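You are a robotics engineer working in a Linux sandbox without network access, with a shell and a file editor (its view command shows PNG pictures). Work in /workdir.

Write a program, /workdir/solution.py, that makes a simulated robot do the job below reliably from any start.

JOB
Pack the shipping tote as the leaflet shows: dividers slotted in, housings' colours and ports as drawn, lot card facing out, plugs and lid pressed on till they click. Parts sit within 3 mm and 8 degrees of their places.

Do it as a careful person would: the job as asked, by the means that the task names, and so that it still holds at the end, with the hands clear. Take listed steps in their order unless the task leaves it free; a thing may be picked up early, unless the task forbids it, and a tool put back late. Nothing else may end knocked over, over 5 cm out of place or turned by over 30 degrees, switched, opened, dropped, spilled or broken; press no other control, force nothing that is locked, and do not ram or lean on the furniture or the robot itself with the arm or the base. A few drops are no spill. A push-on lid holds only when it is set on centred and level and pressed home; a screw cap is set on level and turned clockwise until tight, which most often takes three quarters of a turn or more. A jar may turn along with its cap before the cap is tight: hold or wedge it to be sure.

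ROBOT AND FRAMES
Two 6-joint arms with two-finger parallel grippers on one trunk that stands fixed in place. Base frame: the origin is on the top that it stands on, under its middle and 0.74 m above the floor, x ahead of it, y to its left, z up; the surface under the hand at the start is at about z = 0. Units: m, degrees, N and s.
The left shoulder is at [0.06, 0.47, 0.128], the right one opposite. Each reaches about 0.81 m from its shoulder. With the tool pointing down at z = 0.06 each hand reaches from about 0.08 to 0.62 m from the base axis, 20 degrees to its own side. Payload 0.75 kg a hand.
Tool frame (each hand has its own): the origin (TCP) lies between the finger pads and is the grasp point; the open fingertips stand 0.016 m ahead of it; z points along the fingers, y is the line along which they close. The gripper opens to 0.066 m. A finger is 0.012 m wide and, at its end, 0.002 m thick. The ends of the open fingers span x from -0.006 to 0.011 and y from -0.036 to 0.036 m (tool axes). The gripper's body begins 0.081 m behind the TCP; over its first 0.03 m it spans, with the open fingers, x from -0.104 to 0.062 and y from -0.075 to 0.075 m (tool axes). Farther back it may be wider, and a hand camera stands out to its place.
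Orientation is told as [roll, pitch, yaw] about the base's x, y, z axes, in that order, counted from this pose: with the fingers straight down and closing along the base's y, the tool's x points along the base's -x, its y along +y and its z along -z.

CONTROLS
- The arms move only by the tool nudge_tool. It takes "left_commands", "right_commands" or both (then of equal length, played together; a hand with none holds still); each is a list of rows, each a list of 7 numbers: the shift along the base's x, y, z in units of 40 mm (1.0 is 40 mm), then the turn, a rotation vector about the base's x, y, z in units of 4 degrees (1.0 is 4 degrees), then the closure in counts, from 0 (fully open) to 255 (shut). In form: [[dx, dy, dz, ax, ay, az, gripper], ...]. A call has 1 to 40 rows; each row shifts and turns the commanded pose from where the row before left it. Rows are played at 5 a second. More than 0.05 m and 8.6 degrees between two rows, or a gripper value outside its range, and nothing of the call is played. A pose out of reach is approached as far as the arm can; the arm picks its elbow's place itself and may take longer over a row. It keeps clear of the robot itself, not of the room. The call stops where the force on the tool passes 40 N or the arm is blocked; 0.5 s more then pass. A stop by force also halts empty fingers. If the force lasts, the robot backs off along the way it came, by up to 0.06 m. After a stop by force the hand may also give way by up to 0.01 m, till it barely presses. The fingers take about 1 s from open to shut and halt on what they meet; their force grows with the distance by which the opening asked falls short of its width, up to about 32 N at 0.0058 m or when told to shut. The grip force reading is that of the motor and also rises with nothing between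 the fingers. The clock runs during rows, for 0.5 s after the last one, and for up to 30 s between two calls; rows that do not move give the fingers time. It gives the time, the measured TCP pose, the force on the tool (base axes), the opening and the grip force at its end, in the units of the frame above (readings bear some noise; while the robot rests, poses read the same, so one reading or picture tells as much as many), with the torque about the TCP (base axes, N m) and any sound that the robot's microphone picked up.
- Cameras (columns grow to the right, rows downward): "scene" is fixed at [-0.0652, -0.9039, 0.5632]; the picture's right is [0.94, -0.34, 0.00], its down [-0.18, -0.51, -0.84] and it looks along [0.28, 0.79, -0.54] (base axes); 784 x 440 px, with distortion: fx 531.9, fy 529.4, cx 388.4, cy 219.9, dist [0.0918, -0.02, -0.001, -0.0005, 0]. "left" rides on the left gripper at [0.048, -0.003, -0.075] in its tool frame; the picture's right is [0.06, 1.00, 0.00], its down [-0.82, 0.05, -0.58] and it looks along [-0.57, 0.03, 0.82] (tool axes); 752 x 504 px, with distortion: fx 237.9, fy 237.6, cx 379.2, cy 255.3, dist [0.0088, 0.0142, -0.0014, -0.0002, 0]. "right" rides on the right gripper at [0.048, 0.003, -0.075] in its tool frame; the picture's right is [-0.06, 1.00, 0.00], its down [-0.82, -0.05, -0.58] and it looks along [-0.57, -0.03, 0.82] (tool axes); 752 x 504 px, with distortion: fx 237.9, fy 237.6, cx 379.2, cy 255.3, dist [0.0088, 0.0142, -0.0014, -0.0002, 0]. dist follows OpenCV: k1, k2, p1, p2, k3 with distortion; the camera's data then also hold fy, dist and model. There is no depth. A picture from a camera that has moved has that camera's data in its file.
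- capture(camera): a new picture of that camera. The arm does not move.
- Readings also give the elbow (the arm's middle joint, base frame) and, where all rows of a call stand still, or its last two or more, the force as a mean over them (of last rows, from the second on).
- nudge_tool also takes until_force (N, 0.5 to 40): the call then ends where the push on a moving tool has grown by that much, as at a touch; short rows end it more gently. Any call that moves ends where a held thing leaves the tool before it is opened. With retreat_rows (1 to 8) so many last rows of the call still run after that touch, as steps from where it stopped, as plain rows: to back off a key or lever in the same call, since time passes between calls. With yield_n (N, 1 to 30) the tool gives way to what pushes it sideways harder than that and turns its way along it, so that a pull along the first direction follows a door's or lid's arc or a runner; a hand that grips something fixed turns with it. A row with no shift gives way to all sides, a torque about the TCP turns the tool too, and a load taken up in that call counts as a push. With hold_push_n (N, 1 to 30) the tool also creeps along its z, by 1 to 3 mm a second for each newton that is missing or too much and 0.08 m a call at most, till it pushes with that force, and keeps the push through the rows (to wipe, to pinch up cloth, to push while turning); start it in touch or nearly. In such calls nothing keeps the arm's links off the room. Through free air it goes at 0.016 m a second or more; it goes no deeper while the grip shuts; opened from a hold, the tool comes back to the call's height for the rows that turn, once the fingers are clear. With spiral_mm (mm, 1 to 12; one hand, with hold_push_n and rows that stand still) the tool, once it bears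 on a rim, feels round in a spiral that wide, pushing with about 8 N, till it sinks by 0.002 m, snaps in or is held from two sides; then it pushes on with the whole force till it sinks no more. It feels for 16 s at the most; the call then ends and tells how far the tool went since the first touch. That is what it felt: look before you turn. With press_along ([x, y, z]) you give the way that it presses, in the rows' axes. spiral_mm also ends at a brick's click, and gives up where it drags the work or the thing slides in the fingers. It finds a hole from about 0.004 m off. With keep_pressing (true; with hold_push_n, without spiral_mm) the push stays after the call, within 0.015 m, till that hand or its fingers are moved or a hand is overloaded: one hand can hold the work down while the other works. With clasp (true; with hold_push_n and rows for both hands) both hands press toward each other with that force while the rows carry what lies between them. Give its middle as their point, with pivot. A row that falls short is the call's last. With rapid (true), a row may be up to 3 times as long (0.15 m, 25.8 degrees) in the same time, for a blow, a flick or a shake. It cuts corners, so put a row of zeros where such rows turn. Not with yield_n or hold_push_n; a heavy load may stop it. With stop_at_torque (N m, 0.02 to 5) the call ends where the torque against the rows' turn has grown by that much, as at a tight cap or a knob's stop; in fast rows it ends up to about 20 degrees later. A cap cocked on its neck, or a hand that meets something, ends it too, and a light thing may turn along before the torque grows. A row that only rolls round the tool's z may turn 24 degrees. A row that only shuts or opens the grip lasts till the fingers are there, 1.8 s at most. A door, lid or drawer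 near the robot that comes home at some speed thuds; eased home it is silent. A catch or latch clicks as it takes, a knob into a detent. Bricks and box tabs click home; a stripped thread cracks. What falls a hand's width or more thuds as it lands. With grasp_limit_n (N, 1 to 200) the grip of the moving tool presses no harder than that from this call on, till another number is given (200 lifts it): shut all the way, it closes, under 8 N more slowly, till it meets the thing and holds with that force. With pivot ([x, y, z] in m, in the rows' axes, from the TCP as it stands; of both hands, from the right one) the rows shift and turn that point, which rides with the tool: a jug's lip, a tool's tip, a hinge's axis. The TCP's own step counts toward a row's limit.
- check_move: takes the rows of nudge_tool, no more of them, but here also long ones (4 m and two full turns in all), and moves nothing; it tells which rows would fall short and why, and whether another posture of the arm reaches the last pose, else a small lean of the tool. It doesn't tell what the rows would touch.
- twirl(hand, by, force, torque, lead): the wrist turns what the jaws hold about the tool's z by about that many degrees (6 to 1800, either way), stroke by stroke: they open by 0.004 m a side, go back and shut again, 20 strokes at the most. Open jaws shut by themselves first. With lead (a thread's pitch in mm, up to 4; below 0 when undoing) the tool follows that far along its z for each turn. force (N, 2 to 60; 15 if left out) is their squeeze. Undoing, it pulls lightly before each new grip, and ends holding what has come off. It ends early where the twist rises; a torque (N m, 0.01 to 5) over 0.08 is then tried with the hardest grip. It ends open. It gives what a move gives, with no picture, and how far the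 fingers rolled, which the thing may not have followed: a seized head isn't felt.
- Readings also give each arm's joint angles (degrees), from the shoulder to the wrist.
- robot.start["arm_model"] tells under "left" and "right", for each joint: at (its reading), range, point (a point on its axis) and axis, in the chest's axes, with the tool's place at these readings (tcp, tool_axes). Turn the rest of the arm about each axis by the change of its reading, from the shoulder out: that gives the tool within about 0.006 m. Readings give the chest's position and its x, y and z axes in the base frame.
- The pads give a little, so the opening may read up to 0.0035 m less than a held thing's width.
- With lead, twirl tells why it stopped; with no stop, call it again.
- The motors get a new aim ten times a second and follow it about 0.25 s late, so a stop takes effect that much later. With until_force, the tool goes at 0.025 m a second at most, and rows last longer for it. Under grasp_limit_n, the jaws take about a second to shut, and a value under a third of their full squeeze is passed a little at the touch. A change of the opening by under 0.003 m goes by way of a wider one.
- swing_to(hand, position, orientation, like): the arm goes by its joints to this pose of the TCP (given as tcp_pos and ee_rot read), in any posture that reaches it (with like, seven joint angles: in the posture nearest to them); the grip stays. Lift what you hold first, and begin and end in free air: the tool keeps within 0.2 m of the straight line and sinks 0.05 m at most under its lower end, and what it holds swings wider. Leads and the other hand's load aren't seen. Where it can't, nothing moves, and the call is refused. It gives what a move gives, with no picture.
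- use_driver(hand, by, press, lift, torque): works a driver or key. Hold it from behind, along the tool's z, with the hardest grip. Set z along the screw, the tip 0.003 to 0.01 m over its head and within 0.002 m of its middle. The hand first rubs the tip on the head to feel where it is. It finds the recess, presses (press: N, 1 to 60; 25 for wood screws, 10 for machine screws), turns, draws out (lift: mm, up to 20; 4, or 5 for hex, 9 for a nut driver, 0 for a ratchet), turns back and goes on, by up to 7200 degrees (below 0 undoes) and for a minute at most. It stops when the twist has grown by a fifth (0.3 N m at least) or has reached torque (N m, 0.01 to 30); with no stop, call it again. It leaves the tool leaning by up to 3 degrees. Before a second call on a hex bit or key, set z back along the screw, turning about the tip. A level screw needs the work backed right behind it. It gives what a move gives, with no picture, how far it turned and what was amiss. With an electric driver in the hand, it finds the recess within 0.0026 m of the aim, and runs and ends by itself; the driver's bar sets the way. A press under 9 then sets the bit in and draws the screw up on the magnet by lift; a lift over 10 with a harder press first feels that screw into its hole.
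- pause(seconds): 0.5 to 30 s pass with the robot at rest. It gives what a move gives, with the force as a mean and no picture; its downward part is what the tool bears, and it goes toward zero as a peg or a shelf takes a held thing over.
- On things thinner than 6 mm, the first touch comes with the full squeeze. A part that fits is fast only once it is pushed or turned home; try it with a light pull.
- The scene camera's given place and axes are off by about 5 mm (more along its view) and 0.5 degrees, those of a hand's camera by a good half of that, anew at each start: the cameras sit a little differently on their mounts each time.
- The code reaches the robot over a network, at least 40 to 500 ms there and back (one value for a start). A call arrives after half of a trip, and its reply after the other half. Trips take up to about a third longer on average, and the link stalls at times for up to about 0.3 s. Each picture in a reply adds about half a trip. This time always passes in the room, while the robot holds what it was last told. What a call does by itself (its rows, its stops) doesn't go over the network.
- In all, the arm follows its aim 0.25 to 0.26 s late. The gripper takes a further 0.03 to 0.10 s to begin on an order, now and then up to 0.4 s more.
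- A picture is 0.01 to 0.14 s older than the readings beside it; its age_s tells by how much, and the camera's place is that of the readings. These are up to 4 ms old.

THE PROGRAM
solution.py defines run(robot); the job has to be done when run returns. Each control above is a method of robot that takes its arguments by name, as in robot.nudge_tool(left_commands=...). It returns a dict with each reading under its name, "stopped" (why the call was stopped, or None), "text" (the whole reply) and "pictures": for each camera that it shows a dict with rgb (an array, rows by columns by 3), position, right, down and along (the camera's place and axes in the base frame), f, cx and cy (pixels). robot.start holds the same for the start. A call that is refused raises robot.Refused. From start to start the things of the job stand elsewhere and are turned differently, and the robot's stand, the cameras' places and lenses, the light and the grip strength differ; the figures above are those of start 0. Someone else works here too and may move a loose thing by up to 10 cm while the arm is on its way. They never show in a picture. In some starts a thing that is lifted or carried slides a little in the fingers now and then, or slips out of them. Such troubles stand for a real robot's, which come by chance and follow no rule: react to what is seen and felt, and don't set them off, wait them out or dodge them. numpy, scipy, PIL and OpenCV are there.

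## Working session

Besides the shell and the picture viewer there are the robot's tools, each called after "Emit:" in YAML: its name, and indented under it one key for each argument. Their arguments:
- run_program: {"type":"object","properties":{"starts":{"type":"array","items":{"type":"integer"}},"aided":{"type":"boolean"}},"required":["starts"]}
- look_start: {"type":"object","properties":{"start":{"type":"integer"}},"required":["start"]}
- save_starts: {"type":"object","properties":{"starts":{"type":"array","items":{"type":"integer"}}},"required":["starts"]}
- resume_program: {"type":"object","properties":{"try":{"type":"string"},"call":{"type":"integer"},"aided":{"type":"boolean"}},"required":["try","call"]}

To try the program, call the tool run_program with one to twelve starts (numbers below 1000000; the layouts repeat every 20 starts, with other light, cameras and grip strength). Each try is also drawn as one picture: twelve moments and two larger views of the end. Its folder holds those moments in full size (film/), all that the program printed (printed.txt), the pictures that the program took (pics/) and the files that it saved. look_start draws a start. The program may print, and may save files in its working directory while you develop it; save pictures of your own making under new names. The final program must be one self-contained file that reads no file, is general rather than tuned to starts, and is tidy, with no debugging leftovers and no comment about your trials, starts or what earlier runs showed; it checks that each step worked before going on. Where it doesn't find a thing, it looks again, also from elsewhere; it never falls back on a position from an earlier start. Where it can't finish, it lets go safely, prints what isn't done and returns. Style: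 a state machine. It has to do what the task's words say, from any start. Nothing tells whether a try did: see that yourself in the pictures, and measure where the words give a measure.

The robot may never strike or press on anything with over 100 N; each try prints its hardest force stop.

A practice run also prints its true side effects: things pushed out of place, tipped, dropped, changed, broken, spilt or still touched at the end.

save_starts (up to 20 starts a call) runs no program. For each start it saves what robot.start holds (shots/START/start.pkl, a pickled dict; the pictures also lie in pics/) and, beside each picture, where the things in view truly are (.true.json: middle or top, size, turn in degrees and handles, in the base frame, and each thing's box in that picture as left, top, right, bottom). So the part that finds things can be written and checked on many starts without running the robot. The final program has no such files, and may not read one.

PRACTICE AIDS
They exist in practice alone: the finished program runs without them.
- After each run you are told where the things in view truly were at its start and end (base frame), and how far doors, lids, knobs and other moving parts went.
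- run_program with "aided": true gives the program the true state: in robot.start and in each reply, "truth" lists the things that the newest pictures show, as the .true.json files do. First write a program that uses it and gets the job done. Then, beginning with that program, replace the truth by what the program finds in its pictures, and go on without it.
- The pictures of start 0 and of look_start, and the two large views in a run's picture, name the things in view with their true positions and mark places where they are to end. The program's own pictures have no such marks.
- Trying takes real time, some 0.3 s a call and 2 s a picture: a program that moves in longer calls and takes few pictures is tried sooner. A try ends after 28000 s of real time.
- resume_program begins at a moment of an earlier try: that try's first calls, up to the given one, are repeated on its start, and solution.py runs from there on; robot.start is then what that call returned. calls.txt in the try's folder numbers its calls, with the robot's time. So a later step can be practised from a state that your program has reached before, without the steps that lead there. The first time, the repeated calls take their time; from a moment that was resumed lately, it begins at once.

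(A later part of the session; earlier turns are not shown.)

```bash
cd /workdir && cat src/60_recognition.py src/85_surveyor.py
```

```text
# --------------------------------------------------------------- recognition

WOOD_HEIGHT, SLOT_FLOOR, PLUG_STEM = 0.015, 0.005, 0.006

# A mark is not there below the first of these contrasts, and surely there above the second.
FAINT, PLAIN = 0.08, 0.13


def on_table(pose, mm, degrees, height=1.5, lean=0.3):
    """The covariance, in a thing's own axes, for a thing that may slide on the table."""
    into = adjoint(frame(pose[:3, :3].T))
    return into @ spread((mm, mm, height), (lean, lean, degrees)) @ into.T


def in_workspace(point):
    return -0.06 < point[0] < 0.72 and abs(point[1]) < 0.68


def match(view, thing, covariance, screens=(), search=True):
    """Fits a thing near its supposed pose, first by its outline if that is asked for."""
    shape = thing.shape
    start = view.search(shape.body, shape.colour, thing.pose, covariance) if search else None
    screens = [(None, solid) for solid in shape.solids] + list(screens)
    return view.fit(shape.edges, thing.pose, covariance, screens, start, reach=8)


def best_match(view, thing, covariance, screens):
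    """The fit from the supposed pose or, if that is poor, a better one by the outline."""
    fit = match(view, thing, covariance, screens, search=False)
    if fit.good(0.85):
        return fit
    return max(fit, match(view, thing, covariance, screens), key=lambda f: f.share + f.weakest)


def contrast(view, thing):
    """How plainly a thing shows its mark; None if that cannot be told from here."""
    shape = thing.shape
    if shape.mark is None or shape.twins > 1 and abs(thing.pose[2, 2]) > 0.9:
        return None
    contrasts = [view.contrast(shape.mark, pose) for pose in shape.alike(thing.pose)]
    return max((c for c in contrasts if c is not None), default=None)


def faced(views, thing):
    """A box turned so that its mark is where the pictures show it, and nowhere else."""
    if thing.shape.mark is None:
        return thing
    middle = thing.shape.body.middle
    options = [Thing(thing.shape, thing.pose @ shift(*middle) @ turn @ shift(*-middle))
               for turn in (np.eye(4), turn_x(np.pi), turn_z(np.pi), turn_y(np.pi))]
    options = options[:4 // thing.shape.twins]
    seen = [[c for view in views if (c := contrast(view, option)) is not None]
            for option in options]
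    scores = [sum(c - 0.1 for c in some) + option.upright * 1e-3
              for some, option in zip(seen, options)]
    best, plainest = options[np.argmax(scores)], max(chain(*seen), default=0.1)
    unclear = not best.upright if best.shape.twins > 1 else plainest > FAINT
    best.unsure = unclear and plainest < PLAIN
    return best


def guesses(view, pixels, shape, wood):
    """The ways in which a thing of this shape could lie under a patch."""
    for turn in shape.rests:
        lying = Thing(shape, shape.resting(np.eye(4), turn))
        place, _, _ = view.footprint(pixels, lying.middle[2] + 2 * MM)
        if lying.upright and any(block.distance(apply(inverse(pose), place[:3, 3])) <= 0
                                 for pose, block in wood):
            foot = (SLOT_FLOOR if shape.colour & WHITE
                    else WOOD_HEIGHT - PLUG_STEM * (shape is PLUG))
            place = raised(view.footprint(pixels, lying.middle[2] + foot + 2 * MM)[0], foot)
        if shape is PLUG:
            headings = [0] if abs(turn[2, 2]) > 0.9 else [0, np.pi]
        else:
            headings = [0, np.pi / 2] if shape.colour & (PURPLE | ORANGE) else [0]
        for yaw in headings:
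            yield lying.within(place @ turn_z(yaw))


def recognise(view, pixels, shapes, wood):
    """The thing that best explains a patch, if any does."""
    rough = [(view.overlap(pixels, guess.corners), guess)
             for shape in shapes for guess in guesses(view, pixels, shape, wood)]
    least = max(0.3, 0.7 * max(overlap for overlap, _ in rough))
    best, best_score = None, 1.1
    for guess in (guess for overlap, guess in rough if overlap > least):
        size = guess.shape.body.half[0] / MM
        fit = match(view, guess, on_table(guess.pose, 2 + size / 25, min(200 / size, 8)), wood)
        thing = faced([view], Thing(guess.shape, fit.pose))
        score = view.overlap(pixels, thing.corners) + 0.7 * fit.share + 0.08 * thing.upright
        score += 0.3 * (contrast(view, thing) or 0)
        if score > best_score:
            best, best_score = thing, score
    if best is not None and not best.upright and length(best.middle - view.eye) > 0.29:
        best.unsure = True
    return best


def whole(view, pixels):
    """Whether a patch lies clear of the picture's border and of what covers it."""
    outline = cv2.convexHull(pixels.astype(np.int32))
    return bool(view.shows(outline + np.array(list(product((-2, 2), repeat=2))), 1).all())


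def parts_in(view, shapes, wood):
    """Each patch of these shapes' colours: the shapes, its place and the thing, if it is one."""
    plates = [shape for shape in shapes if shape.colour & WHITE]
    groups = [([s], s.colour) for s in shapes if s not in plates] + [(plates, WHITE | GREEN)]
    for group, colour in groups:
        for pixels in view.blobs(colour, 25, closed=3) if group else ():
            middle = view.locate(pixels.mean(0), 0.015)[0]
            if in_workspace(middle):
                plain = length(middle - view.eye) < 0.5 and (LID in group or whole(view, pixels))
                yield group, middle, recognise(view, pixels, group, wood) if plain else None


class Silhouette:
    """A patch that a thing has to cover, and not to stick out of where it is in sight."""

    def __init__(self, view, pixels, colour, solids):
        self.view = view
        stretch = np.linalg.cholesky(np.linalg.inv(np.cov(pixels.T) + np.eye(2)))
        self.ways = np.vstack([unit(compass(16)[:, :2] @ stretch.T), compass(12)[:, :2]]).T
        self.extent = (pixels @ self.ways).max(0)
        self.beyond = cv2.distanceTransform(view.free & (view.classes & colour == 0),
                                            cv2.DIST_L2, 5)
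        grid = np.moveaxis(np.mgrid[:view.size[1]:3, :view.size[0]:3][::-1], 0, -1)
        rays = view.rays(grid).reshape(*grid.shape[:2], 3)
        self.free = np.ones(grid.shape[:2])
        for into, solid in solids:
            enter, leave = solid.crossing(apply(into, view.eye), rays @ into[:3, :3].T, 0)
            self.free = np.where((0 < enter) & (enter < leave), np.minimum(self.free, enter),
                                 self.free)

    def misses(self, points):
        """By how many pixels each set of points falls short of the patch, or sticks out."""
        pixels = self.view.project(points)
        index = np.moveaxis(pixels, -1, 0)[::-1]
        shown = length(points - self.view.eye) < map_coordinates(self.free, index / 3, order=0) + 0.003
        return np.hstack([np.maximum(self.extent - (pixels @ self.ways).max(1) - 0.5, 0),
                          0.7 * shown * map_coordinates(self.beyond, index, order=1)])


def descended(misses, poses, scale, rounds):
    """Poses moved so that their misses are least, the best first, and what they miss by."""
    def softened(some):
        miss = misses(some.reshape(-1, 4, 4)).reshape(*some.shape[:2], -1)
        return miss / (1 + miss / 3) ** 0.5

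    for _ in range(rounds):
        miss = softened(poses[:, None] @ motion(np.eye(7, 6) * scale))
        slopes = miss[:, :6] - miss[:, 6:]
        steps = [-np.linalg.solve(slopes @ slopes.transpose(0, 2, 1) + damping * np.eye(6),
                                  slopes @ miss[:, 6, :, None])[..., 0] * stride
                 for damping, stride in ((1e-3, 2), (1e-3, 1), (0.1, 1), (3, 1), (1, 0))]
        tried = np.stack([poses @ motion(step * scale) for step in steps], axis=1)
        costs = (softened(tried) ** 2).mean(-1)
        poses = tried[np.arange(len(poses)), costs.argmin(1)]
    return poses[np.argsort(costs.min(1))], np.sqrt(costs.min())


def posed(shape, sightings, solids):
    """The thing, lying anyhow, that makes these patches in these views; None if none does."""
    ways = [(view.eye, view.rays(pixels.mean(0))[0]) for view, pixels in sightings]
    across = [(eye, np.eye(3) - np.outer(way, way)) for eye, way in ways]
    middle = np.linalg.solve(sum(a for _, a in across) + np.diag(UP),
                             sum(a @ eye for eye, a in across) + 0.02 * UP)
    outlines = [Silhouette(*sighting, shape.colour, nearby(solids, middle, 0.2))
                for sighting in sightings]
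    near = nearby(solids, middle, length(shape.body.half) + 0.02)
    skin = np.vstack([solid.corners if isinstance(solid, Drum) else solid.skeleton(0.02)
                      for solid in shape.solids]) - shape.body.middle

    def misses(poses):
        points = skin @ poses[:, :3, :3].transpose(0, 2, 1) + poses[:, None, :3, 3]
        room = np.min([points[..., 2]] + [solid.distance(apply(into, points)) + MM
                                          for into, solid in near], axis=0)
        return np.hstack([outline.misses(points) for outline in outlines]
                         + [np.maximum(-room, 0) / MM])

    levers = np.sqrt(shape.body.half @ shape.body.half - shape.body.half ** 2)
    scale = 0.4 * MM / np.r_[1, 1, 1, levers]
    turns = Rotation.random(60, np.random.default_rng(0)).as_rotvec()
    poses, _ = descended(misses, shift(*middle) @ motion(np.c_[0 * turns, turns]), scale, 12)
    poses, miss = descended(misses, poses[:15], scale, 20)
    thing = Thing(shape, poses[0] @ shift(*-shape.body.middle))
    return faced([view for view, _ in sightings], thing) if miss < 0.9 else None


def wood_in(view):
    """The wooden rack and board, as far as a picture shows them."""
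    patches = list(view.blobs(WOOD, 60, opened=5))
    if not patches:
        return
    cell, corner = 0.004, np.array([-0.2, -0.8])
    cells = (view.locate(np.vstack(patches)[::2], WOOD_HEIGHT * 0.8)[:, :2] - corner) / cell
    ground = np.zeros((400, 400), np.uint8)
    ground[tuple(np.clip(np.rint(cells), 0, 399).astype(int).T)] = 1
    ground = cv2.morphologyEx(ground, cv2.MORPH_CLOSE, np.ones((9, 9), np.uint8))
    count, labels = cv2.connectedComponents(ground)
    for label in range(1, count):
        pose, long, wide = rectangle(np.argwhere(labels == label) * cell + corner)
        if 0.04 < wide and long < 0.2 and in_workspace(pose[:3, 3]):
            x, y = long / 2 / MM, wide / 2 / MM
            yield Thing(obstacle("wood", Block((-x, x), (-y, y), (0, WOOD_HEIGHT / MM))), pose)


def totes_in(view):
    """The places of grey patches that are about as large as the tote."""
    for pixels in view.blobs(NEUTRAL, 2500, opened=13, closed=3):
        pose, long, wide = view.footprint(pixels, 0.04)
        if 0.14 < long < 0.36 and 0.09 < wide < 0.26 and in_workspace(pose[:3, 3]):
            yield from (pose, pose @ turn_z(np.pi / 2))


def holder_side(view, pose):
    """The tote's pose, turned so that its card holder is on the yellow; None if unclear."""
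    top = patch((-33, 33), (-85, -71), (20, 20))
    poses = [pose, pose @ turn_z(np.pi)]
    shares = [view.share(apply(turned, top), YELLOW) for turned in poses]
    return poses[np.argmax(shares)] if max(shares) > 0.15 + min(shares) else None


def leaflet_in(view, near):
    guess = near @ LEAFLET_LEAN
    covariance = on_table(guess, 70, 5, 3, 0.5)
    start = view.search(LEAFLET.body, WHITE, guess, covariance, rim=0.02, rounds=9)
    fit = view.fit(LEAFLET.edges, guess, covariance, start=start)
    return Thing(LEAFLET, fit.pose) if fit.good(0.6, 60) else None


# ----------------------------------------------------------------- surveying

class Surveyor:
    """Takes the hand cameras round the table to find things."""
    SPOTS = ((0.1, -0.24), (0.27, -0.36), (0.45, -0.38), (0.36, -0.14),
             (0.16, 0.05), (0.42, 0.08), (0.25, 0.33), (0.48, 0.38))

    def __init__(self, scene, planner):
        self.scene, self.planner = scene, planner

    def place_cameras(self):
        """Draws the hands back and finds where the cameras sit on them."""
        for arm in reversed(self.scene.arms):
            arm.move(shift(0.27 - arm.tool[0, 3], 0, max(0.24 - arm.tool[2, 3], 0)) @ arm.tool, 0.2)
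            for lean, y in ((25, 0.38), (35, 0.3), (10, 0.45), (0, 0.25)):
                pose = standing(0.3, y * np.sign(arm.shoulder[1]), 0, 0.22) @ turn_y(lean * DEG)
                arm.follow([arm.posture(pose @ DOWNWARD)])
                if self.scene.calibrate_camera(arm):
                    break

    def find_leaflet(self):
        arm = self.scene.arms[0]
        for y, elevation in ((0.0, 42), (0.08, 55), (-0.05, 50)):
            pose = viewpoint((0.52, y, 0.06), -8 * DEG, elevation * DEG, 0.38)
            if self.planner.view_from(arm, [pose]):
                leaflet = leaflet_in(self.scene.look(arm), standing(0.5, -0.04))
                if leaflet:
                    self.scene.leaflet = leaflet
                    return
        raise Trouble("the leaflet's stand is not in sight")

    def nearer_first(self, spot):
        return sorted(self.scene.arms, key=lambda arm: length(arm.shoulder[:2] - spot[:2]))

    def views_of(self, spot, elevations=(80, 70, 60, 50), turn=0.0, distance=0.33):
        """A picture of a spot from each hand that can get one, the free or nearer one first."""
        for arm in sorted(self.nearer_first(spot), key=lambda arm: bool(arm.held)):
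            poses = [viewpoint((*spot[:2], 0), azimuth + turn, elevation * DEG, distance)
                     for elevation in elevations for azimuth in (0, bearing(arm, spot))]
            if self.planner.view_from(arm, poses):
                yield arm, self.scene.look(arm)

    def views_round(self, spot):
        yield from self.views_of(spot, distance=0.22)
        yield from self.views_of(spot, (60, 50, 68), distance=0.22)
        yield from self.views_of(spot, (40, 30), distance=0.3)

    def find_tote(self):
        spots = [(0.28, 0.05), (0.35, 0.04), (0.2, 0.05), (0.28, -0.06), (0.28, 0.16)]
        known = self.scene.tote is not None
        for elevations, spot in product(((85, 75, 65, 55), (50, 40)),
                                        [self.scene.tote[:2, 3]] + spots if known else spots):
            for arm, view in self.views_of(spot, elevations, distance=0.36):
                if known and self.scene.follow_tote(arm, view) or self.scene.find_tote(arm, view):
                    return
        raise Trouble("the tote is not in sight")

    def calibrate_arms(self):
        """Each hand looks at the tote from several sides, to learn its arm's errors."""
        looks = ((0, 70, 0.3), (0, 62, 0.19), (35, 80, 0.23), (-40, 75, 0.21), (80, 85, 0.19),
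                 (0, 45, 0.27), (25, 50, 0.25), (-25, 50, 0.25), (0, 55, 0.36), (0, 35, 0.3))
        for arm in self.scene.arms:
            learnt = 0
            for turn, elevation, distance in looks:
                middle = apply(self.scene.tote, (0, 0, 0.04))
                azimuth = bearing(arm, middle) + turn * DEG * np.sign(arm.shoulder[1])
                pose = viewpoint(middle, azimuth, elevation * DEG, distance)
                if learnt < 5 and self.planner.view_from(arm, [pose], room=0.03):
                    learnt += self.scene.track_tote(arm, self.scene.look(arm), least=0.75)
            if learnt < 3:
                raise Trouble("the tote is not where it was")
            if arm is self.scene.arms[0]:
                self.find_leaflet()

    def look_at(self, spot, **angles):
        for arm, view in islice(self.views_of(spot, **angles), 1):
            self.scene.track_tote(arm, view, least=0.8)
            self.scene.notice_wood(view)
            self.scene.notice(view)

    def survey(self):
        for spot in self.SPOTS:
            self.look_at(spot)

    def known(self, shape):
        return [thing for thing in self.scene.loose if thing.shape is shape and not thing.unsure]

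    def _leads(self, shape):
        """Where something was seen that might be a part of this shape."""
        return [thing.middle for thing in self.scene.loose if thing.shape is shape] + [
            spot for shapes, spot in reversed(self.scene.leads) if shape in shapes
            and all(thing.distance(spot) > 0.015 for thing in self.scene.loose)]

    def examine(self, shape, spot, radius):
        """Seeks a part that lies anyhow near a spot, from three sides; tells if it is there."""
        sightings = []
        distance = 0.2 + shape.body.half[0] / 2
        for turn, elevation in ((0, 85), (50, 62), (-50, 62), (0, 55), (0, 72), (90, 70), (-90, 70)):
            angles = (elevation,), turn * DEG, distance + 0.05 * (not sightings)
            for arm, view in islice(self.views_of(spot, *angles), int(len(sightings) < 3)):
                self.scene.track_tote(arm, view, least=0.8)
                pixels = self.scene.stray_patch(view, shape, spot, radius)
                if pixels is not None:
                    sightings.append((view, pixels))
                    spot, radius = view.locate(pixels.mean(0), 0.025)[0], 0.06
        thing = posed(shape, sightings, self.scene.obstacles()) if len(sightings) > 1 else None
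        if thing is not None:
            self.scene.remember(thing)
        return thing is not None

    def read_mark(self, thing):
        """Looks at an unsure thing from either side, to see which way its mark faces."""
        sides = [np.arctan2(*(sign * thing.pose[1::-1, 1])) for sign in (1, -1)]
        for side, arm in product(sides, self.nearer_first(thing.middle)):
            poses = [viewpoint(thing.middle, side + turn * DEG, elevation * DEG, 0.2)
                     for elevation in (55, 65) for turn in (0, 30, -30)]
            if thing.unsure and self.planner.view_from(arm, poses):
                view = self.scene.look(arm)
                fit = best_match(view, thing, on_table(thing.pose, 3, 3), self.scene.wood_solids())
                if fit.good(0.7):
                    thing = faced([view], Thing(thing.shape, fit.pose))
                    self.scene.remember(thing)

    def examine_anew(self, part):
        for thing in list(self.scene.loose):
            if thing.shape is part.shape and thing.distance(part.middle) < 5 * MM:
                self.scene.forget(thing)
        self.examine(part.shape, part.middle, 0.06)

    def examine_tote(self, shape):
        return self.examine(shape, self.scene.tote[:3, 3], 0.15)

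    def search(self, shape):
        """Follows up leads and goes over the table, from ever new angles, till it finds a part."""
        def look(spot):
            self.look_at(spot, **angles)
            for thing in [thing for thing in self.scene.loose if thing.shape is shape]:
                if not self.known(shape):
                    self.read_mark(thing)

        for angles in ({"distance": 0.26 + shape.body.half[0] / 2},
                       {"elevations": (55, 65, 45), "distance": 0.24},
                       {"elevations": (65, 75, 55), "turn": 40 * DEG, "distance": 0.28}):
            self._visit(shape, look)
            if not any(thing.shape is shape for thing in self.scene.loose):
                self._visit(shape, lambda spot: self.examine(shape, spot, 0.06))
                self._visit(shape, look, self.SPOTS)
        if not self.known(shape):
            self.examine_tote(shape)
        return bool(self.known(shape))

    def _visit(self, shape, look, more=()):
        seen = []
        while not self.known(shape):
            spots = [np.array(spot[:2]) for spot in self._leads(shape) + list(more)
                     if all(length(old - spot[:2]) > 0.04 for old in seen)]
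            if not spots:
                return
            seen.append(spots[0])
            look(spots[0])
```

```bash
cd /workdir && cat > /tmp/a.py <<'E'
import sys;sys.path.insert(0,'/workdir/dev')
from rp import *
run='025_start42';L=recs(run)
for n in (544,546,557):
    print(n,truth(L,n,'card','holder',ymax=9))
ims=[pic(run,n) for n in (544,546,557,559)]
cv2.imwrite('/workdir/v/m.png',np.vstack([np.hstack(ims[:2]),np.hstack(ims[2:])]))
# tilts of plates in racks at first sight, all recent runs
import os
for run in sorted(os.listdir('/workdir/runs')):
    if run[:3] in('023','024','025'):
        L=recs(run);first={}
        for n,(m,k,r) in enumerate(L[:90]):
            for t in r.get('truth',[]):
                if 'card' in t['name'] or t['name'] in('long divider','short divider'): first[t['name'],round(t['centre'][0],1) if 'short' in t['name'] else 0]=t['tilt']
        print(run,{k[0][:5]:round(v,1) for k,v in first.items()})
E
rm -f v/m.png; python3 /tmp/a.py
```

```text
544 lot [260 366  25] y-83 t7 z[ 5 45]
546 lot [260 366  25] y-83 t7 z[ 5 45]
557 lot [273  47  83] y96 t3 z[ 61 104]
023_start20 {'long ': 0, 'short': 0, 'lot c': 0}
023_start21 {'long ': 0, 'short': 0, 'lot c': 0}
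023_start22 {'long ': 0, 'short': 0, 'lot c': 0}
023_start23 {'long ': 0, 'short': 0, 'lot c': 0}
023_start24 {'long ': 1, 'short': 0, 'lot c': 0}
023_start26 {'long ': 0, 'short': 0, 'lot c': 0}
023_start27 {'long ': 0, 'short': 0, 'lot c': 0}
023_start28 {'long ': 0, 'short': 0, 'lot c': 0}
023_start33 {'long ': 0, 'short': 0, 'lot c': 0}
023_start37 {'long ': 0, 'short': 0, 'lot c': 0}
024_start25 {'long ': 0, 'short': 1, 'lot c': 0}
024_start29 {'long ': 0, 'short': 0, 'lot c': 0}
024_start30 {'long ': 0, 'short': 0, 'lot c': 0}
024_start31 {'long ': 0, 'short': 0, 'lot c': 0}
024_start32 {'long ': 1, 'short': 0, 'lot c': 0}
024_start35 {'long ': 0, 'short': 0, 'lot c': 0}
024_start36 {'long ': 0, 'short': 0, 'lot c': 0}
024_start37 {'long ': 0, 'short': 0, 'lot c': 0}
024_start38 {'long ': 0, 'short': 0, 'lot c': 0}
024_start39 {'long ': 0, 'short': 0, 'lot c': 0}
025_start20 {'long ': 0, 'short': 0, 'lot c': 0}
025_start32 {'long ': 0, 'short': 0, 'lot c': 0}
025_start35 {'long ': 0, 'short': 0, 'lot c': 0}
025_start36 {'long ': 0, 'short': 0, 'lot c': 0}
025_start41 {'long ': 0, 'short': 0, 'lot c': 0}
025_start42 {'long ': 0, 'short': 0, 'lot c': 0}
025_start43 {'long ': 0, 'short': 0, 'lot c': 0}
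025_start44 {'long ': 1, 'short': 0, 'lot c': 0}
```

View /workdir/v/m.png

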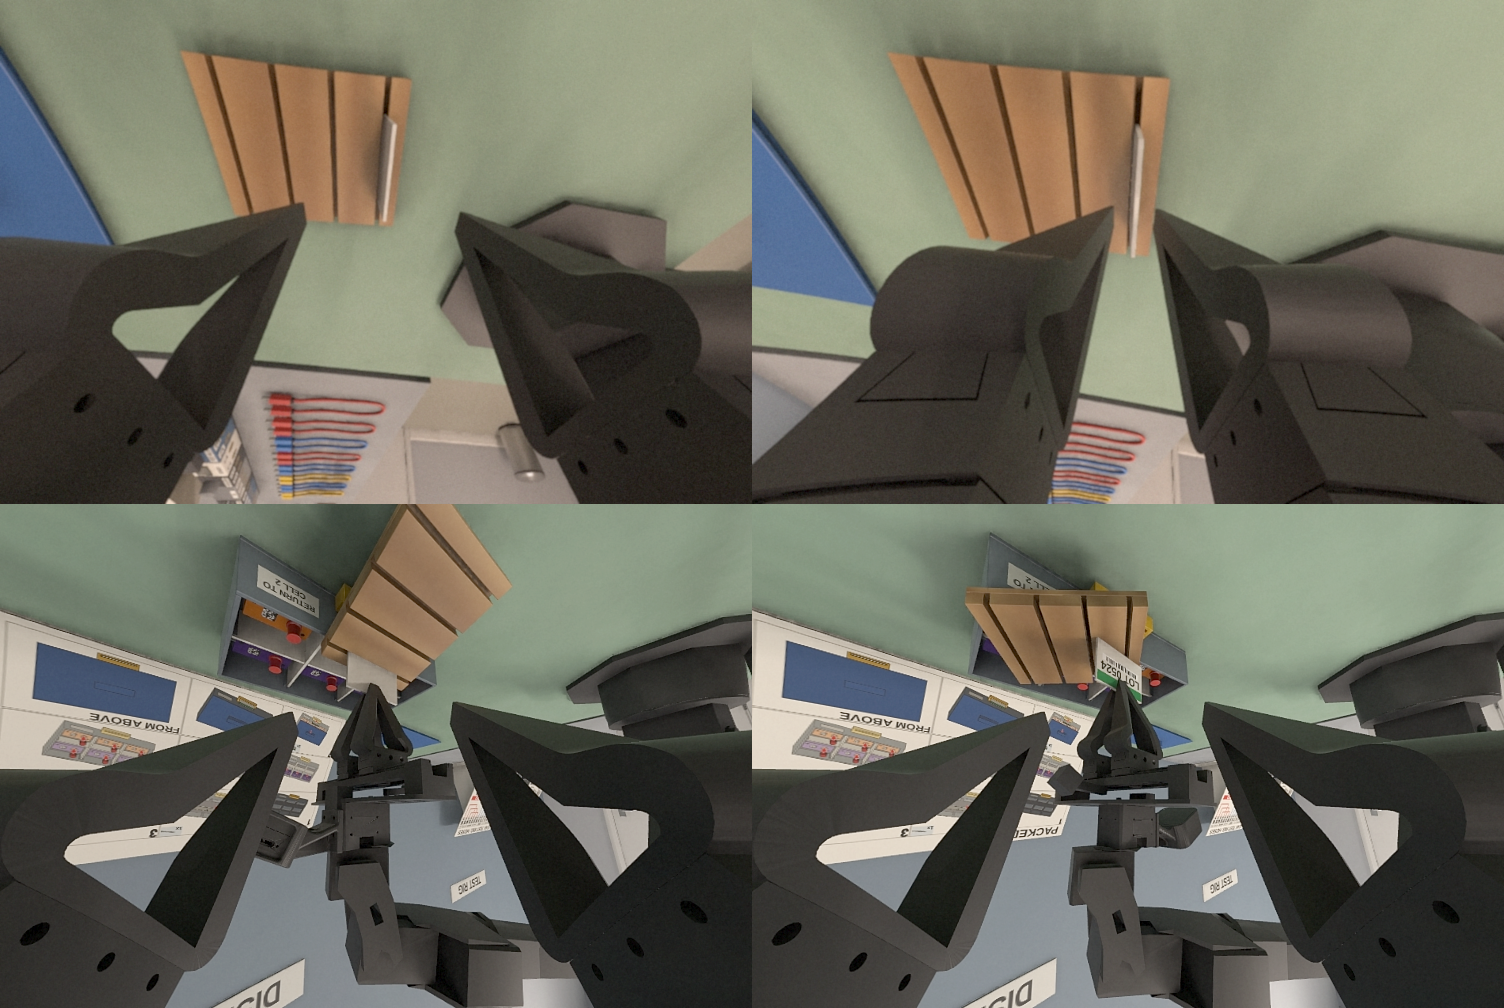

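```bash
cd /workdir && cat > /tmp/a.py <<'E'
import sys;sys.path.insert(0,'/workdir/dev')
from rp import *
import os
for run in sorted(os.listdir('/workdir/runs')):
    if run[:3] in('022','023','024','025'):
        L=recs(run);seq=[]
        for n,(m,k,r) in enumerate(L):
            T=r.get('truth',[]);to=[t for t in T if t['name']=='shipping tote'];c=[t for t in T if 'card' in t['name']]
            if m=='capture' and to and c:
                to=to[0];c=c[0];a=np.radians(to['yaw']);R=np.array([[np.cos(a),np.sin(a)],[-np.sin(a),np.cos(a)]])
                d=R@(np.array(c['centre'])-to['centre'])[:2]*1e3
                if abs(abs(d[1])-71.3)<6 and abs(d[0])<6 and c['centre'][2]<.032: seq.append((n,round(d[0],1),round(abs(d[1])-71.3,1),round(c['centre'][2]*1e3,1),c['tilt']))
        ch=[l.split('cost')[1].strip() for l in open('/workdir/runs/%s/log.txt'%run) if 'CHOOSE' in l and 'lot' in l]
        if seq: print(run,seq[0],seq[-1],ch)
E
python3 /tmp/a.py | sed 's/np.float64//g'
```

```text
022_start12 (543, (0.6), (-0.8), 28.0, 0) (1996, (0.2), (-1.3), 28.0, 0) ['3.3 lean 15', '21.9 lean 15', '4.6 lean 0', '6.4 lean 0', '7.6 lean 0', '2.3 lean 0', '2.0 lean 15', '1.8 lean 15', '2.6 lean 15', '3.2 lean 15', '1.3 lean 0', '1.9 lean 0', '1.9 lean 0']
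022_start14 (530, (0.3), (-0.7), 28.0, 0) (609, (0.1), (0.3), 28.0, 0) ['0.5 lean 0']
023_start20 (505, (1.3), (-1.1), 28.0, 0) (558, (0.4), (-1.0), 28.0, 0) ['2.0 lean 15']
023_start21 (576, (-0.3), (-0.6), 28.0, 0) (618, (-0.3), (-0.6), 28.0, 0) ['8.5 lean 30']
023_start22 (648, (0.5), (0.1), 28.0, 0) (694, (0.5), (0.1), 28.0, 0) ['0.4 lean 0']
023_start23 (605, (0.5), (0.8), 28.0, 0) (646, (-0.5), (-0.3), 28.0, 0) ['12.0 lean 30']
023_start24 (668, (1.4), (0.5), 28.0, 0) (710, (1.4), (0.5), 28.0, 0) ['1.9 lean 15']
023_start26 (676, (0.6), (-0.1), 28.0, 0) (723, (0.6), (-0.1), 28.0, 0) ['0.4 lean 0']
023_start27 (659, (0.1), (-0.1), 28.0, 0) (697, (0.1), (-0.1), 28.0, 0) ['0.6 lean 0']
023_start28 (508, (0.0), (-0.3), 28.0, 0) (547, (0.0), (0.7), 28.0, 0) ['0.6 lean 0']
023_start33 (619, (1.9), (-0.4), 28.0, 0) (666, (0.9), (-0.7), 28.0, 0) ['0.6 lean 0']
023_start37 (690, (0.1), (-0.1), 28.0, 0) (954, (-0.8), (0.3), 28.0, 0) ['0.6 lean 0', '1.1 lean 0']
024_start25 (534, (0.0), (-0.1), 28.0, 0) (575, (0.0), (-0.1), 28.0, 0) ['0.6 lean 0']
024_start29 (619, (-0.9), (-1.0), 28.0, 0) (663, (-0.9), (-1.0), 28.0, 0) ['0.4 lean 0']
024_start30 (664, (1.6), (-0.0), 28.0, 0) (706, (1.2), (0.9), 28.0, 0) ['0.4 lean 0']
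024_start31 (555, (1.1), (-0.6), 28.0, 0) (601, (1.1), (-0.6), 28.0, 0) ['0.4 lean 0']
024_start32 (571, (0.7), (0.1), 28.0, 0) (657, (0.7), (0.1), 28.0, 0) ['3.6 lean 15']
024_start35 (575, (0.8), (-0.4), 28.0, 0) (624, (0.8), (-0.4), 28.0, 0) ['0.6 lean 0']
024_start36 (580, (-1.1), (0.5), 28.0, 0) (649, (-0.1), (0.3), 28.0, 0) ['10.5 lean 30']
024_start37 (555, (0.9), (-0.3), 28.0, 0) (613, (0.9), (-0.3), 28.0, 0) ['0.4 lean 0']
024_start38 (539, (-0.0), (-0.6), 28.0, 0) (591, (-0.0), (-0.6), 28.0, 0) ['0.5 lean 0']
024_start39 (534, (1.0), (-0.3), 28.0, 0) (575, (1.0), (-0.3), 28.0, 0) ['5.2 lean 15']
025_start20 (514, (0.7), (0.1), 28.0, 0) (564, (0.7), (0.1), 28.0, 0) ['1.7 lean 15']
025_start32 (523, (1.0), (-0.2), 28.0, 0) (581, (-0.0), (-0.1), 28.0, 0) ['3.8 lean 15']
025_start35 (548, (0.8), (-0.4), 28.0, 0) (590, (0.8), (-0.4), 28.0, 0) ['0.5 lean 0']
025_start36 (516, (-1.2), (1.3), 28.0, 8) (630, (-0.1), (0.3), 28.0, 0) ['11.5 lean 30', '0.4 lean 0']
025_start41 (603, (-0.4), (1.6), 28.0, 4) (645, (-0.8), (2.1), 28.0, 4) ['8.8 lean 30']
025_start42 (724, (0.3), (0.3), 28.0, 0) (775, (0.3), (0.3), 28.0, 0) ['0.6 lean 0', '1.3 lean 0', '2.0 lean 15', '9.4 lean 45 RELAY PASS']
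025_start43 (561, (0.5), (0.8), 28.0, 5) (605, (0.5), (1.8), 28.0, 6) ['12.3 lean 30']
025_start44 (554, (-0.8), (0.7), 28.0, 0) (599, (-0.8), (0.7), 28.0, 0) ['2.0 lean 15']
```

```bash
cd /workdir && ./lg 025_start36 503 536 130 | grep -v ' tote '; echo; ./lg 025_start41 588 612 130 | grep -v ' tote ';echo; ./lg 025_start43 548 570 130 | grep -v ' tote '
```

```text
503 held right 1.00 21 [ 0.4 -0.3 0.4 -0.3 -0.1 0.1] 
504 held left 0.71 40 [-0. 0.7 0. 0.8 0. -0.6] 
505 at [-1.8 0.9 17.9 -0.2 -0.2 -0.6] F [0. 0.3 0.4] w1.2 
506 held right 0.00 0 [0. 0. 0. 0. 0. 0.] FAIL
507 held left 0.68 38 [ 0. -0.1 -0. -0.1 0. -0.1] 
508 at [-0.6 -1.2 15.7 -0.5 -0.5 -0.2] F [ 0.2 -0.3 0.1] w1.2 
509 at [ 0.6 -0.3 10.3 0.2 -1. -0. ] F [-0.2 0.9 0.1] w1.2 
510 at [ 0.7 0.4 8.5 0.4 -1.1 -0. ] F [-1.3 0.7 0.6] w1.2 
511 at [-1.5 -1.8 -2. 0.1 -0.7 0.1] F [-1.2 3.2 8.2] w1.2 {'push': 4, }
512 at [-1.4 -1.8 -2. 0.2 -0.9 0.2] F [-1.5 3.2 4.8] w1.2 
512 SEAT True {'feel': False}
516 packed 0.80 40 [ 0.1 -1.8 0.1 0.9 -0.1 0. ] 
516 CHECK True 1
519 packed 0.93 104 [ 0.1 -1. -0.3 0.1 -0.6 0.2] 
519 packed 0.63 68 [ 0.1 -2.2 0.3 -3.5 -0.1 0. ] 
519 packed 0.95 83 [-1.1 0.3 0.1 -0.4 -1.4 -0.1] 
519 packed 1.00 48 [-0.9 0.3 -0.6 -0.1 -0.1 0.1] 
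519 packed 1.00 42 [-0.8 -0.3 0.5 0.2 -0.7 0.1] 
519 packed 1.00 36 [ 0.2 -0.1 0. 0.1 -0.2 -0. ] 
519 packed 0.96 44 [-0.2 -0.2 -0.1 -0.5 -0.3 0.3] 
519 packed 0.94 47 [-0.7 0.1 0.6 -1.3 -0.5 0.1] 
519 packed 0.90 18 [-0.3 -0.2 0.3 -1.3 0.2 -0.3] 
519 packed 0.92 36 [-1.2 0.6 0.5 0.4 1.9 -0.1] 
519 packed 0.88 38 [-0.1 0.1 0.3 -0.4 0.1 -0. ] 
519 packed 1.00 24 [-0.7 -0.2 0.8 0.2 -0.6 -0. ] 
519 packed 0.89 31 [-0.9 0.3 0.1 -0.3 -0.5 0. ] 
519 packed 0.86 36 [-0.6 0.1 -0.3 -0.2 -1.3 0. ] 
519 packed 0.67 29 [ 0.1 -0.3 -0.1 -0.7 0. 0. ] 
519 packed 1.00 21 [-0.7 -1.8 1. 2.7 -0.3 0.1] 
519 notsits lot card [ 0. -80.2]
521 packed 0.98 47 [-1.1 -1.8 1. 3.6 0.3 -0. ] 
521 notsits lot card [ 0. -80.2]
524 packed 0.98 42 [-0.4 -2.1 0.5 3.5 -0.5 -0. ] 
524 notsits lot card [ 0. -80.2]
527 packed 1.00 23 [-0.7 -1.8 1.1 2.7 -0.4 0.3] 
527 notsits lot card [ 0. -80.2]
530 packed 1.00 24 [-0.9 -1.9 0.7 2.9 -0.2 0.1] 
530 notsits lot card [ 0. -80.2]
533 packed 0.00 0 [0. 0. 0. 0. 0. 0.] FAIL
533 notsits lot card [ 0. -80.2]
536 packed 0.00 0 [-0.6 -1.5 -0.5 2.2 -0.3 -1.7] FAIL
536 notsits lot card [ 0. -80.2]
536 PRINT The lot card is not in its place.

588 held left 0.78 21 [-0. 0.8 -0. -1.1 -0. 0. ] 
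589 at [ 0.5 -1.8 16.2 0. 0. 0.2] F [-0.2 -1. 1.5] w1.3 
590 held right 0.00 0 [0. 0. 0. 0. 0. 0.] FAIL
591 held left 0.63 56 [ 0. 0.3 -0. 0.7 -0. -0.1] 
592 at [ 0.8 0. 14.8 0.1 -0.2 -0.1] F [-0.2 0.6 1. ] w1.3 
593 at [-1.2 0.6 15.9 0.4 0.3 -0.2] F [ 0.4 -0.9 0. ] w1.3 
594 at [-0.4 0.5 14.3 0.3 0.3 -0.2] F [ 0.6 -0.8 0.9] w1.3 
595 at [ 1.5 -0.6 10.4 0.3 -0.3 0.3] F [-0.4 0.8 -0.1] w1.3 
596 at [ 1.7 -0.3 9.7 0.3 -0.4 0.3] F [ 0.9 -0.3 0.8] w1.3 
597 at [ 1.4 -0.7 7.4 0.1 -0.5 0.3] F [ 0.4 -1.4 1.1] w1.3 
598 at [-0.8 -0.3 -1.7 0.4 -0.2 -0. ] F [-0.5 0.6 7.3] w1.3 {'push': 4, }
599 at [-1.8 -1.2 -0.9 0.1 0. 0.3] F [0. 0.6 0.1] w1.3 
599 SEAT True {'feel': False}
603 packed 1.00 39 [-0.4 -1.4 0.1 2.2 -0.6 0.3] 
603 CHECK True 1
606 packed 0.96 132 [-0.3 -0.7 0.3 0.1 0.4 -0.1] 
606 packed 0.78 80 [-0.1 -0.4 0.3 0.3 -0. -0.1] 
606 packed 0.81 63 [ 0.9 0.3 -0.7 0.2 -2. -0.6] 
606 packed 1.00 41 [ 0. -0.2 0.9 0.2 -0.3 -0.5] 
606 packed 1.00 42 [-0.4 -0.2 0.8 0.2 0. -0.1] 
606 packed 1.00 40 [-0.3 0.3 -0.8 -0.2 0.3 -0.1] 
606 packed 0.87 27 [-0.2 0.2 0.4 -1.1 -0.4 0.2] 
606 packed 0.90 45 [ 0.4 0.2 -0.1 -0.3 0.4 -0.2] 
606 packed 0.94 48 [ 0.4 -0.8 0.6 -1. 0. 0. ] 
606 packed 0.85 35 [-1.3 -0.3 0.5 -0.4 2.3 -0. ] 
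606 packed 0.95 40 [-0.7 -0.3 0.4 -0.1 0.7 -0. ] 
606 packed 0.85 22 [-0.5 0.2 0.5 -0.3 0.2 -0. ] 
606 packed 0.90 38 [ 0. -0.5 0.1 -1.3 -1.1 0. ] 
606 packed 0.97 36 [-0.4 0.5 0.1 -0.8 -2. -0. ] 
606 packed 0.91 39 [ 0.2 0.5 0.3 -0.5 0.4 0. ] 
606 packed 1.00 30 [-0.7 -1.1 1.1 1.4 -0.1 0.1] 
606 CHECK True 16
606 CHOOSE t=1009 lid(537,408,8 y96) [0. 0.] left cost 0.1 lean 0 
608 measure left 1.00 112 [-0.5 0.9 -1.2 -0.1 -0.1 -0.1] 
610 measure left 1.00 81 [-0.4 0.6 0.1 0.2 -0. -0. ] 

548 at [ 0.2 0.2 19.6 -0.1 -0.2 0.1] F [-0.2 -2. 0.5] w1.4 
549 held right 0.91 20 [-1.4 -0.6 -0.1 0. -0.3 0.2] 
550 held left 0.63 32 [-0. 0.1 -0. -0.6 0. 0.1] 
551 at [ 0.3 -0.6 16.6 -0.1 -0.7 0.1] F [ 0.9 -0.8 0.7] w1.4 
552 at [ 0.2 -0.7 16.3 -0.1 -0.7 0.1] F [-0.7 0.3 0.9] w1.4 
553 at [ 0.2 0.6 15.7 0.3 -0.7 0.1] F [0.1 1.7 1.2] w1.4 
554 at [-0.6 0.2 9.7 0.1 -0.1 0.1] F [-0.8 1.8 -0.3] w1.4 
555 at [-1. 0.1 7.6 -0. 0.2 0. ] F [ 0. 2.5 -0.4] w1.4 
556 at [ 0.5 0.5 0.5 0.1 -0.1 -0.1] F [-0.6 -0.2 8.9] w1.4 {'push': 4, }
557 at [-1. -0.1 1.3 0. 0.2 0.1] F [ 0.1 0.1 -0.1] w1.4 
557 SEAT True {'feel': False}
561 packed 0.90 45 [-0.4 -0.4 0.8 4.4 0.3 0. ] 
561 CHECK True 1
564 packed 0.93 63 [-0.1 0.8 -0.6 2.1 -0.2 -0. ] 
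564 packed 0.66 70 [ 0.1 0.2 0.2 -0.2 0.3 -0. ] 
564 packed 0.85 76 [ 0.6 -0.1 -0.3 0. 1.6 -0.5] 
564 packed 1.00 36 [ 0. -0.4 -0.2 0.6 0.3 -0.1] 
564 packed 0.86 32 [-0.2 -0.4 0. 0.7 -0.4 -0.5] 
564 packed 0.96 47 [ 0.8 -0.4 0.2 0.4 0.1 -0.1] 
564 packed 0.98 46 [-0.5 0.5 0.4 -0.2 0.2 -0.1] 
564 packed 1.00 42 [-0. 0.2 0.8 -0.2 0.2 0.1] 
564 packed 1.00 42 [ 0.6 0.6 -0.2 -0.2 -0.5 0.1] 
564 packed 1.00 30 [-0.1 0.4 -0.3 -0.1 -0.6 0. ] 
564 packed 0.86 12 [ 0.4 -0. 0. 1.2 0.4 0. ] 
564 packed 1.00 30 [-0.3 0.1 -0.2 0.1 0.3 -0. ] 
564 packed 0.81 35 [ 0.5 -0. 0.4 1.5 0.6 0. ] 
564 packed 0.96 27 [ 0.4 0.7 -0.3 0.5 1.3 0. ] 
564 packed 0.75 24 [-0.6 -0.3 0.2 1.1 0.9 0. ] 
564 packed 0.57 8 [-0. 6.1 -0.1 -9.6 0. -0. ] FAIL
564 notsits lot card [ 0. -80.2]
566 packed 0.79 34 [-0.1 -1.3 -0.4 2.7 -0.2 -0. ] 
566 CHECK True 16
566 CHOOSE t=958 lid(444,457,8 y70) [0. 0.] left cost 0.1 lean 0 
568 measure left 1.00 111 [-0.1 -1.6 -1. 0.1 -0.1 0. ] 
570 measure left 1.00 80 [-0.1 0.2 0.3 -0. -0. 0. ] 
```

```bash
cd /workdir && sed -n 1,150p src/30_vision.py; cat dev/drop.py dev/c1.py; cat ed.py
```

```text
# -------------------------------------------------------------------- vision

OPPONENT = np.float32([[0.3, 0.59, 0.11], [0.7, -0.7, 0], [0.35, 0.35, -0.7]]).T


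@dataclass
class Fit:
    """A shape found in a picture, with the share and number of edge points that agree.

    Weakest is that share among the points that place it along its worst axis.
    """
    pose: np.ndarray
    covariance: np.ndarray
    share: float = 0.0
    count: int = 0
    weakest: float = 0.0

    def good(self, share=0.55, count=12):
        return self.share >= share and self.count >= count and self.weakest >= 0.7 * share


def rectangle(points):
    """The pose, length and width of the smallest rectangle on the table under points."""
    (x, y), sides, angle = cv2.minAreaRect(np.float32(points[:, :2] / MM))
    yaw = (angle + 90 * (sides[1] > sides[0])) * DEG
    return standing(x * MM, y * MM, yaw), max(sides) * MM, min(sides) * MM


class View:
    """A picture of a hand camera, with its colours classed and the camera's pose."""
    SHAPE_DOUBT = 0.5 * MM

    def __init__(self, picture, pose, table_colour=None):
        self.focal = np.array([picture["f"], picture.get("fy", picture["f"])])
        self.centre = np.array([picture["cx"], picture["cy"]])
        self.distortion = np.array(picture.get("dist", np.zeros(5)), float)
        self.pose = pose
        rgb = np.asarray(picture["rgb"], np.float32)
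        self.size = np.array(rgb.shape[1::-1])
        self.free = np.ones(rgb.shape[:2], np.uint8)
        self.blue = rgb[..., 2]
        self.image = cv2.GaussianBlur(rgb, (0, 0), 0.6) @ OPPONENT
        self.table_colour = (125, 143, 117) if table_colour is None else table_colour
        self.classes = self._classify(cv2.GaussianBlur(rgb, (0, 0), 0.9) + 4)

    def _classify(self, rgb):
        """Colour classes as bits, with the table's green as the white balance."""
        red, blue = np.log(rgb[..., 0] / rgb[..., 1]), np.log(rgb[..., 2] / rgb[..., 1])
        table = (abs(red + 0.15) < 0.1) & (abs(blue + 0.22) < 0.11) & (rgb[..., 1] > 70)
        if table.mean() > 0.03:
            self.table_colour = np.median(rgb[table][::7], axis=0)
        red -= np.log(self.table_colour[0] / self.table_colour[1]) + 0.15
        blue -= np.log(self.table_colour[2] / self.table_colour[1]) + 0.22
        light = rgb.max(axis=2) / self.table_colour[1]
        lit = light > 0.22
        table = (red + blue < -0.24) & (abs(red + 0.15) < 0.15) & (blue < -0.1) & lit
        neutral = ((abs(red) < 0.19) & (abs(blue + 0.04) < 0.21) | ~lit) & ~table
        tests = {
            TABLE: table,
            NEUTRAL: neutral,
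            WHITE: neutral & (red - blue > 0.06) & (light > 0.5),
            RED: (red > 0.4) & (blue < 0.02) & (blue > -0.2 - 0.3 * red) & lit,
            ORANGE: (red > 0.41) & (blue < -0.6) & (blue < -0.2 - 0.5 * red) & lit,
            PURPLE: (red > 0.0) & (blue > 0.2) & lit,
            YELLOW: (abs(red - 0.25) < 0.16) & (blue < -0.62) & lit,
            BLUE: (red < np.where(light > 0.8, -0.02, -0.17)) & (blue > 0.2) & lit,
            WOOD: (abs(red - 0.25) < 0.2) & (abs(blue + 0.4) < 0.22) & lit,
            DARK: light < 0.55,
            GREEN: (red < -0.35) & (blue < 0) & lit,
        }
        classes = np.full(light.shape, ANY, np.uint16)
        for bit, test in tests.items():
            classes[test] |= bit
        return classes

    @property
    def eye(self):
        return self.pose[:3, 3]

    def project(self, points):
        """Pixels of points in the base frame; far outside if they are out of sight."""
        seen = (points - self.eye) @ self.pose[:3, :3]
        flat = seen[..., :2] / np.maximum(seen[..., 2:], 0.002)
        x, y = np.clip(flat[..., 0], -2, 2), np.clip(flat[..., 1], -2, 2)
        k1, k2, p1, p2, k3 = self.distortion
        r = np.minimum(x * x + y * y, 4)
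        skew = np.stack([2 * p1 * x * y + p2 * (r + 2 * x * x),
                         p1 * (r + 2 * y * y) + 2 * p2 * x * y], axis=-1)
        radial = 1 + r * (k1 + r * (k2 + r * k3))
        return (flat * radial[..., None] + skew) * self.focal + self.centre

    def rays(self, pixels):
        flat = (np.array(pixels, float).reshape(-1, 1, 2) - self.centre) / self.focal
        flat = cv2.undistortPoints(flat, np.eye(3), self.distortion).reshape(-1, 2)
        return unit(np.c_[flat, np.ones(len(flat))]) @ self.pose[:3, :3].T

    def locate(self, pixels, height):
        """Where the rays through pixels come down to a height."""
        rays = self.rays(pixels)
        return self.eye + rays * ((height - self.eye[2]) / np.minimum(rays[:, 2], -1e-3))[:, None]

    def cover(self, points, margin=4):
        """Marks the convex hull of points in the base frame as hidden."""
        ahead = (points - self.eye) @ self.pose[:3, 2] - 0.02
        if ahead.max() > 0:
            cuts = [a + (b - a) * front / (front - back) for (a, front), (b, back)
                    in product(zip(points, ahead), repeat=2) if front > 0 >= back]
            points = np.vstack([points[ahead > 0], *cuts])
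            hull = cv2.convexHull(np.clip(self.project(points), -9000, 9000).astype(np.int32))
            cv2.fillConvexPoly(self.free, hull, 0)
            cv2.polylines(self.free, [hull], True, 0, 2 * margin)

    def without(self, colour):
        """The same view, with the broad patches of a colour marked as hidden."""
        cores = cv2.erode((self.classes & colour > 0).astype(np.uint8), np.ones((21, 21), np.uint8))
        view = copy(self)
        view.free = self.free & ~cv2.dilate(cores, np.ones((27, 27), np.uint8))
        return view

    def _at(self, image, pixels):
        index = np.clip(np.rint(pixels), 0, self.size - 1).astype(int)
        return image[index[..., 1], index[..., 0]]

    def shows(self, pixels, border=4):
        inside = ((pixels > border) & (pixels < self.size - 1 - border)).all(-1)
        return inside & (self._at(self.free, pixels) > 0)

    def share(self, points, colour):
        """The share of the points in sight that have a colour; 0 if few are in sight."""
        pixels = self.project(points)
        shown = self.shows(pixels)
        if shown.mean() < 0.25:
            return 0.0
        return float((self._at(self.classes, pixels[shown]) & colour > 0).mean())

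    def contrast(self, mark, pose):
        """How plainly a mark shows, from -1 to 1; None if it would not be in sight."""
        pixels = self.project(apply(pose, np.stack([mark.dark, mark.light])))
        shown = self.shows(pixels)
        if (unit(apply(inverse(pose), self.eye) - mark.dark[0]) @ mark.normal < 0.25
                or shown.mean(1).min() < 0.5):
            return None
        if mark.colour:
            return np.subtract(*(self._at(self.classes, pixels) & mark.colour > 0).mean(1))
        dark, light = (self._at(self.blue, pixels) * shown).sum(1) / shown.sum(1)
        return (light - dark) / (light + dark + 10)

    def blobs(self, colour, least, opened=1, closed=1):
        """The pixels of each patch of a colour, with threads and gaps of so many pixels gone."""
        mask = (self.classes & colour > 0).astype(np.uint8) & self.free
import random as _rnd
DROP=dict(left=0)
def _arm_drop(s,r,part,leg):
    R=G.setdefault('rng',_rnd.Random(int(G['r'].start['pictures']['left']['rgb'].sum())))
    p=G['p']
    if r and p.place not in G.setdefault('dropped',set()) and any(k in part.shape.name for k in WHICH):
        G['dropped'].add(p.place)
        if R.random()<PROB: G['drop']=(leg.arm,R.uniform(*SPAN))
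hook(Handler,'pick',_arm_drop)
_pl=Arm._play
def _play2(s,aims,**k):
    d=G.get('drop')
    if d and d[0] is s and s.held and len(aims)>3:
        G['drop']=None;n=max(int(len(aims)*d[1]),1);h=s.held
        _pl(s,aims[:n]);s.held=None;s.asked_opening=min(h.width+0.006,WIDEST)
        _pl(s,(list(aims)+[aims[-1]]*3)[n:n+3]);s.held=h;log('NOTE drop %.1f'%d[1]);s.asked_opening=0
        return _pl(s,[s.aim]*2)
    return _pl(s,aims,**k)
Arm._play=_play2
WHICH=('divider','card');PROB=1;SPAN=(0.1,0.75);Packer.PATIENCE=6
STEPS=STEPS[:2]+STEPS[5:6]
import glob
def path(p): return glob.glob('/workdir/src/'+p+'*')[0] if not p.startswith('/') else p
def sub(p,*prs):
    p=path(p);s=open(p).read()
    for a,b in zip(prs[::2],prs[1::2]):
        assert s.count(a)==1,(p,a,s.count(a));s=s.replace(a,b)
    open(p,'w').write(s)
def cut(p,a,b,new):
    "replace from a up to (not including) b"
    p=path(p);s=open(p).read();assert s.count(a)==1,(a,s.count(a));i=s.index(a);j=s.index(b,i+len(a)) if b else len(s)
    open(p,'w').write(s[:i]+new+s[j:])
```

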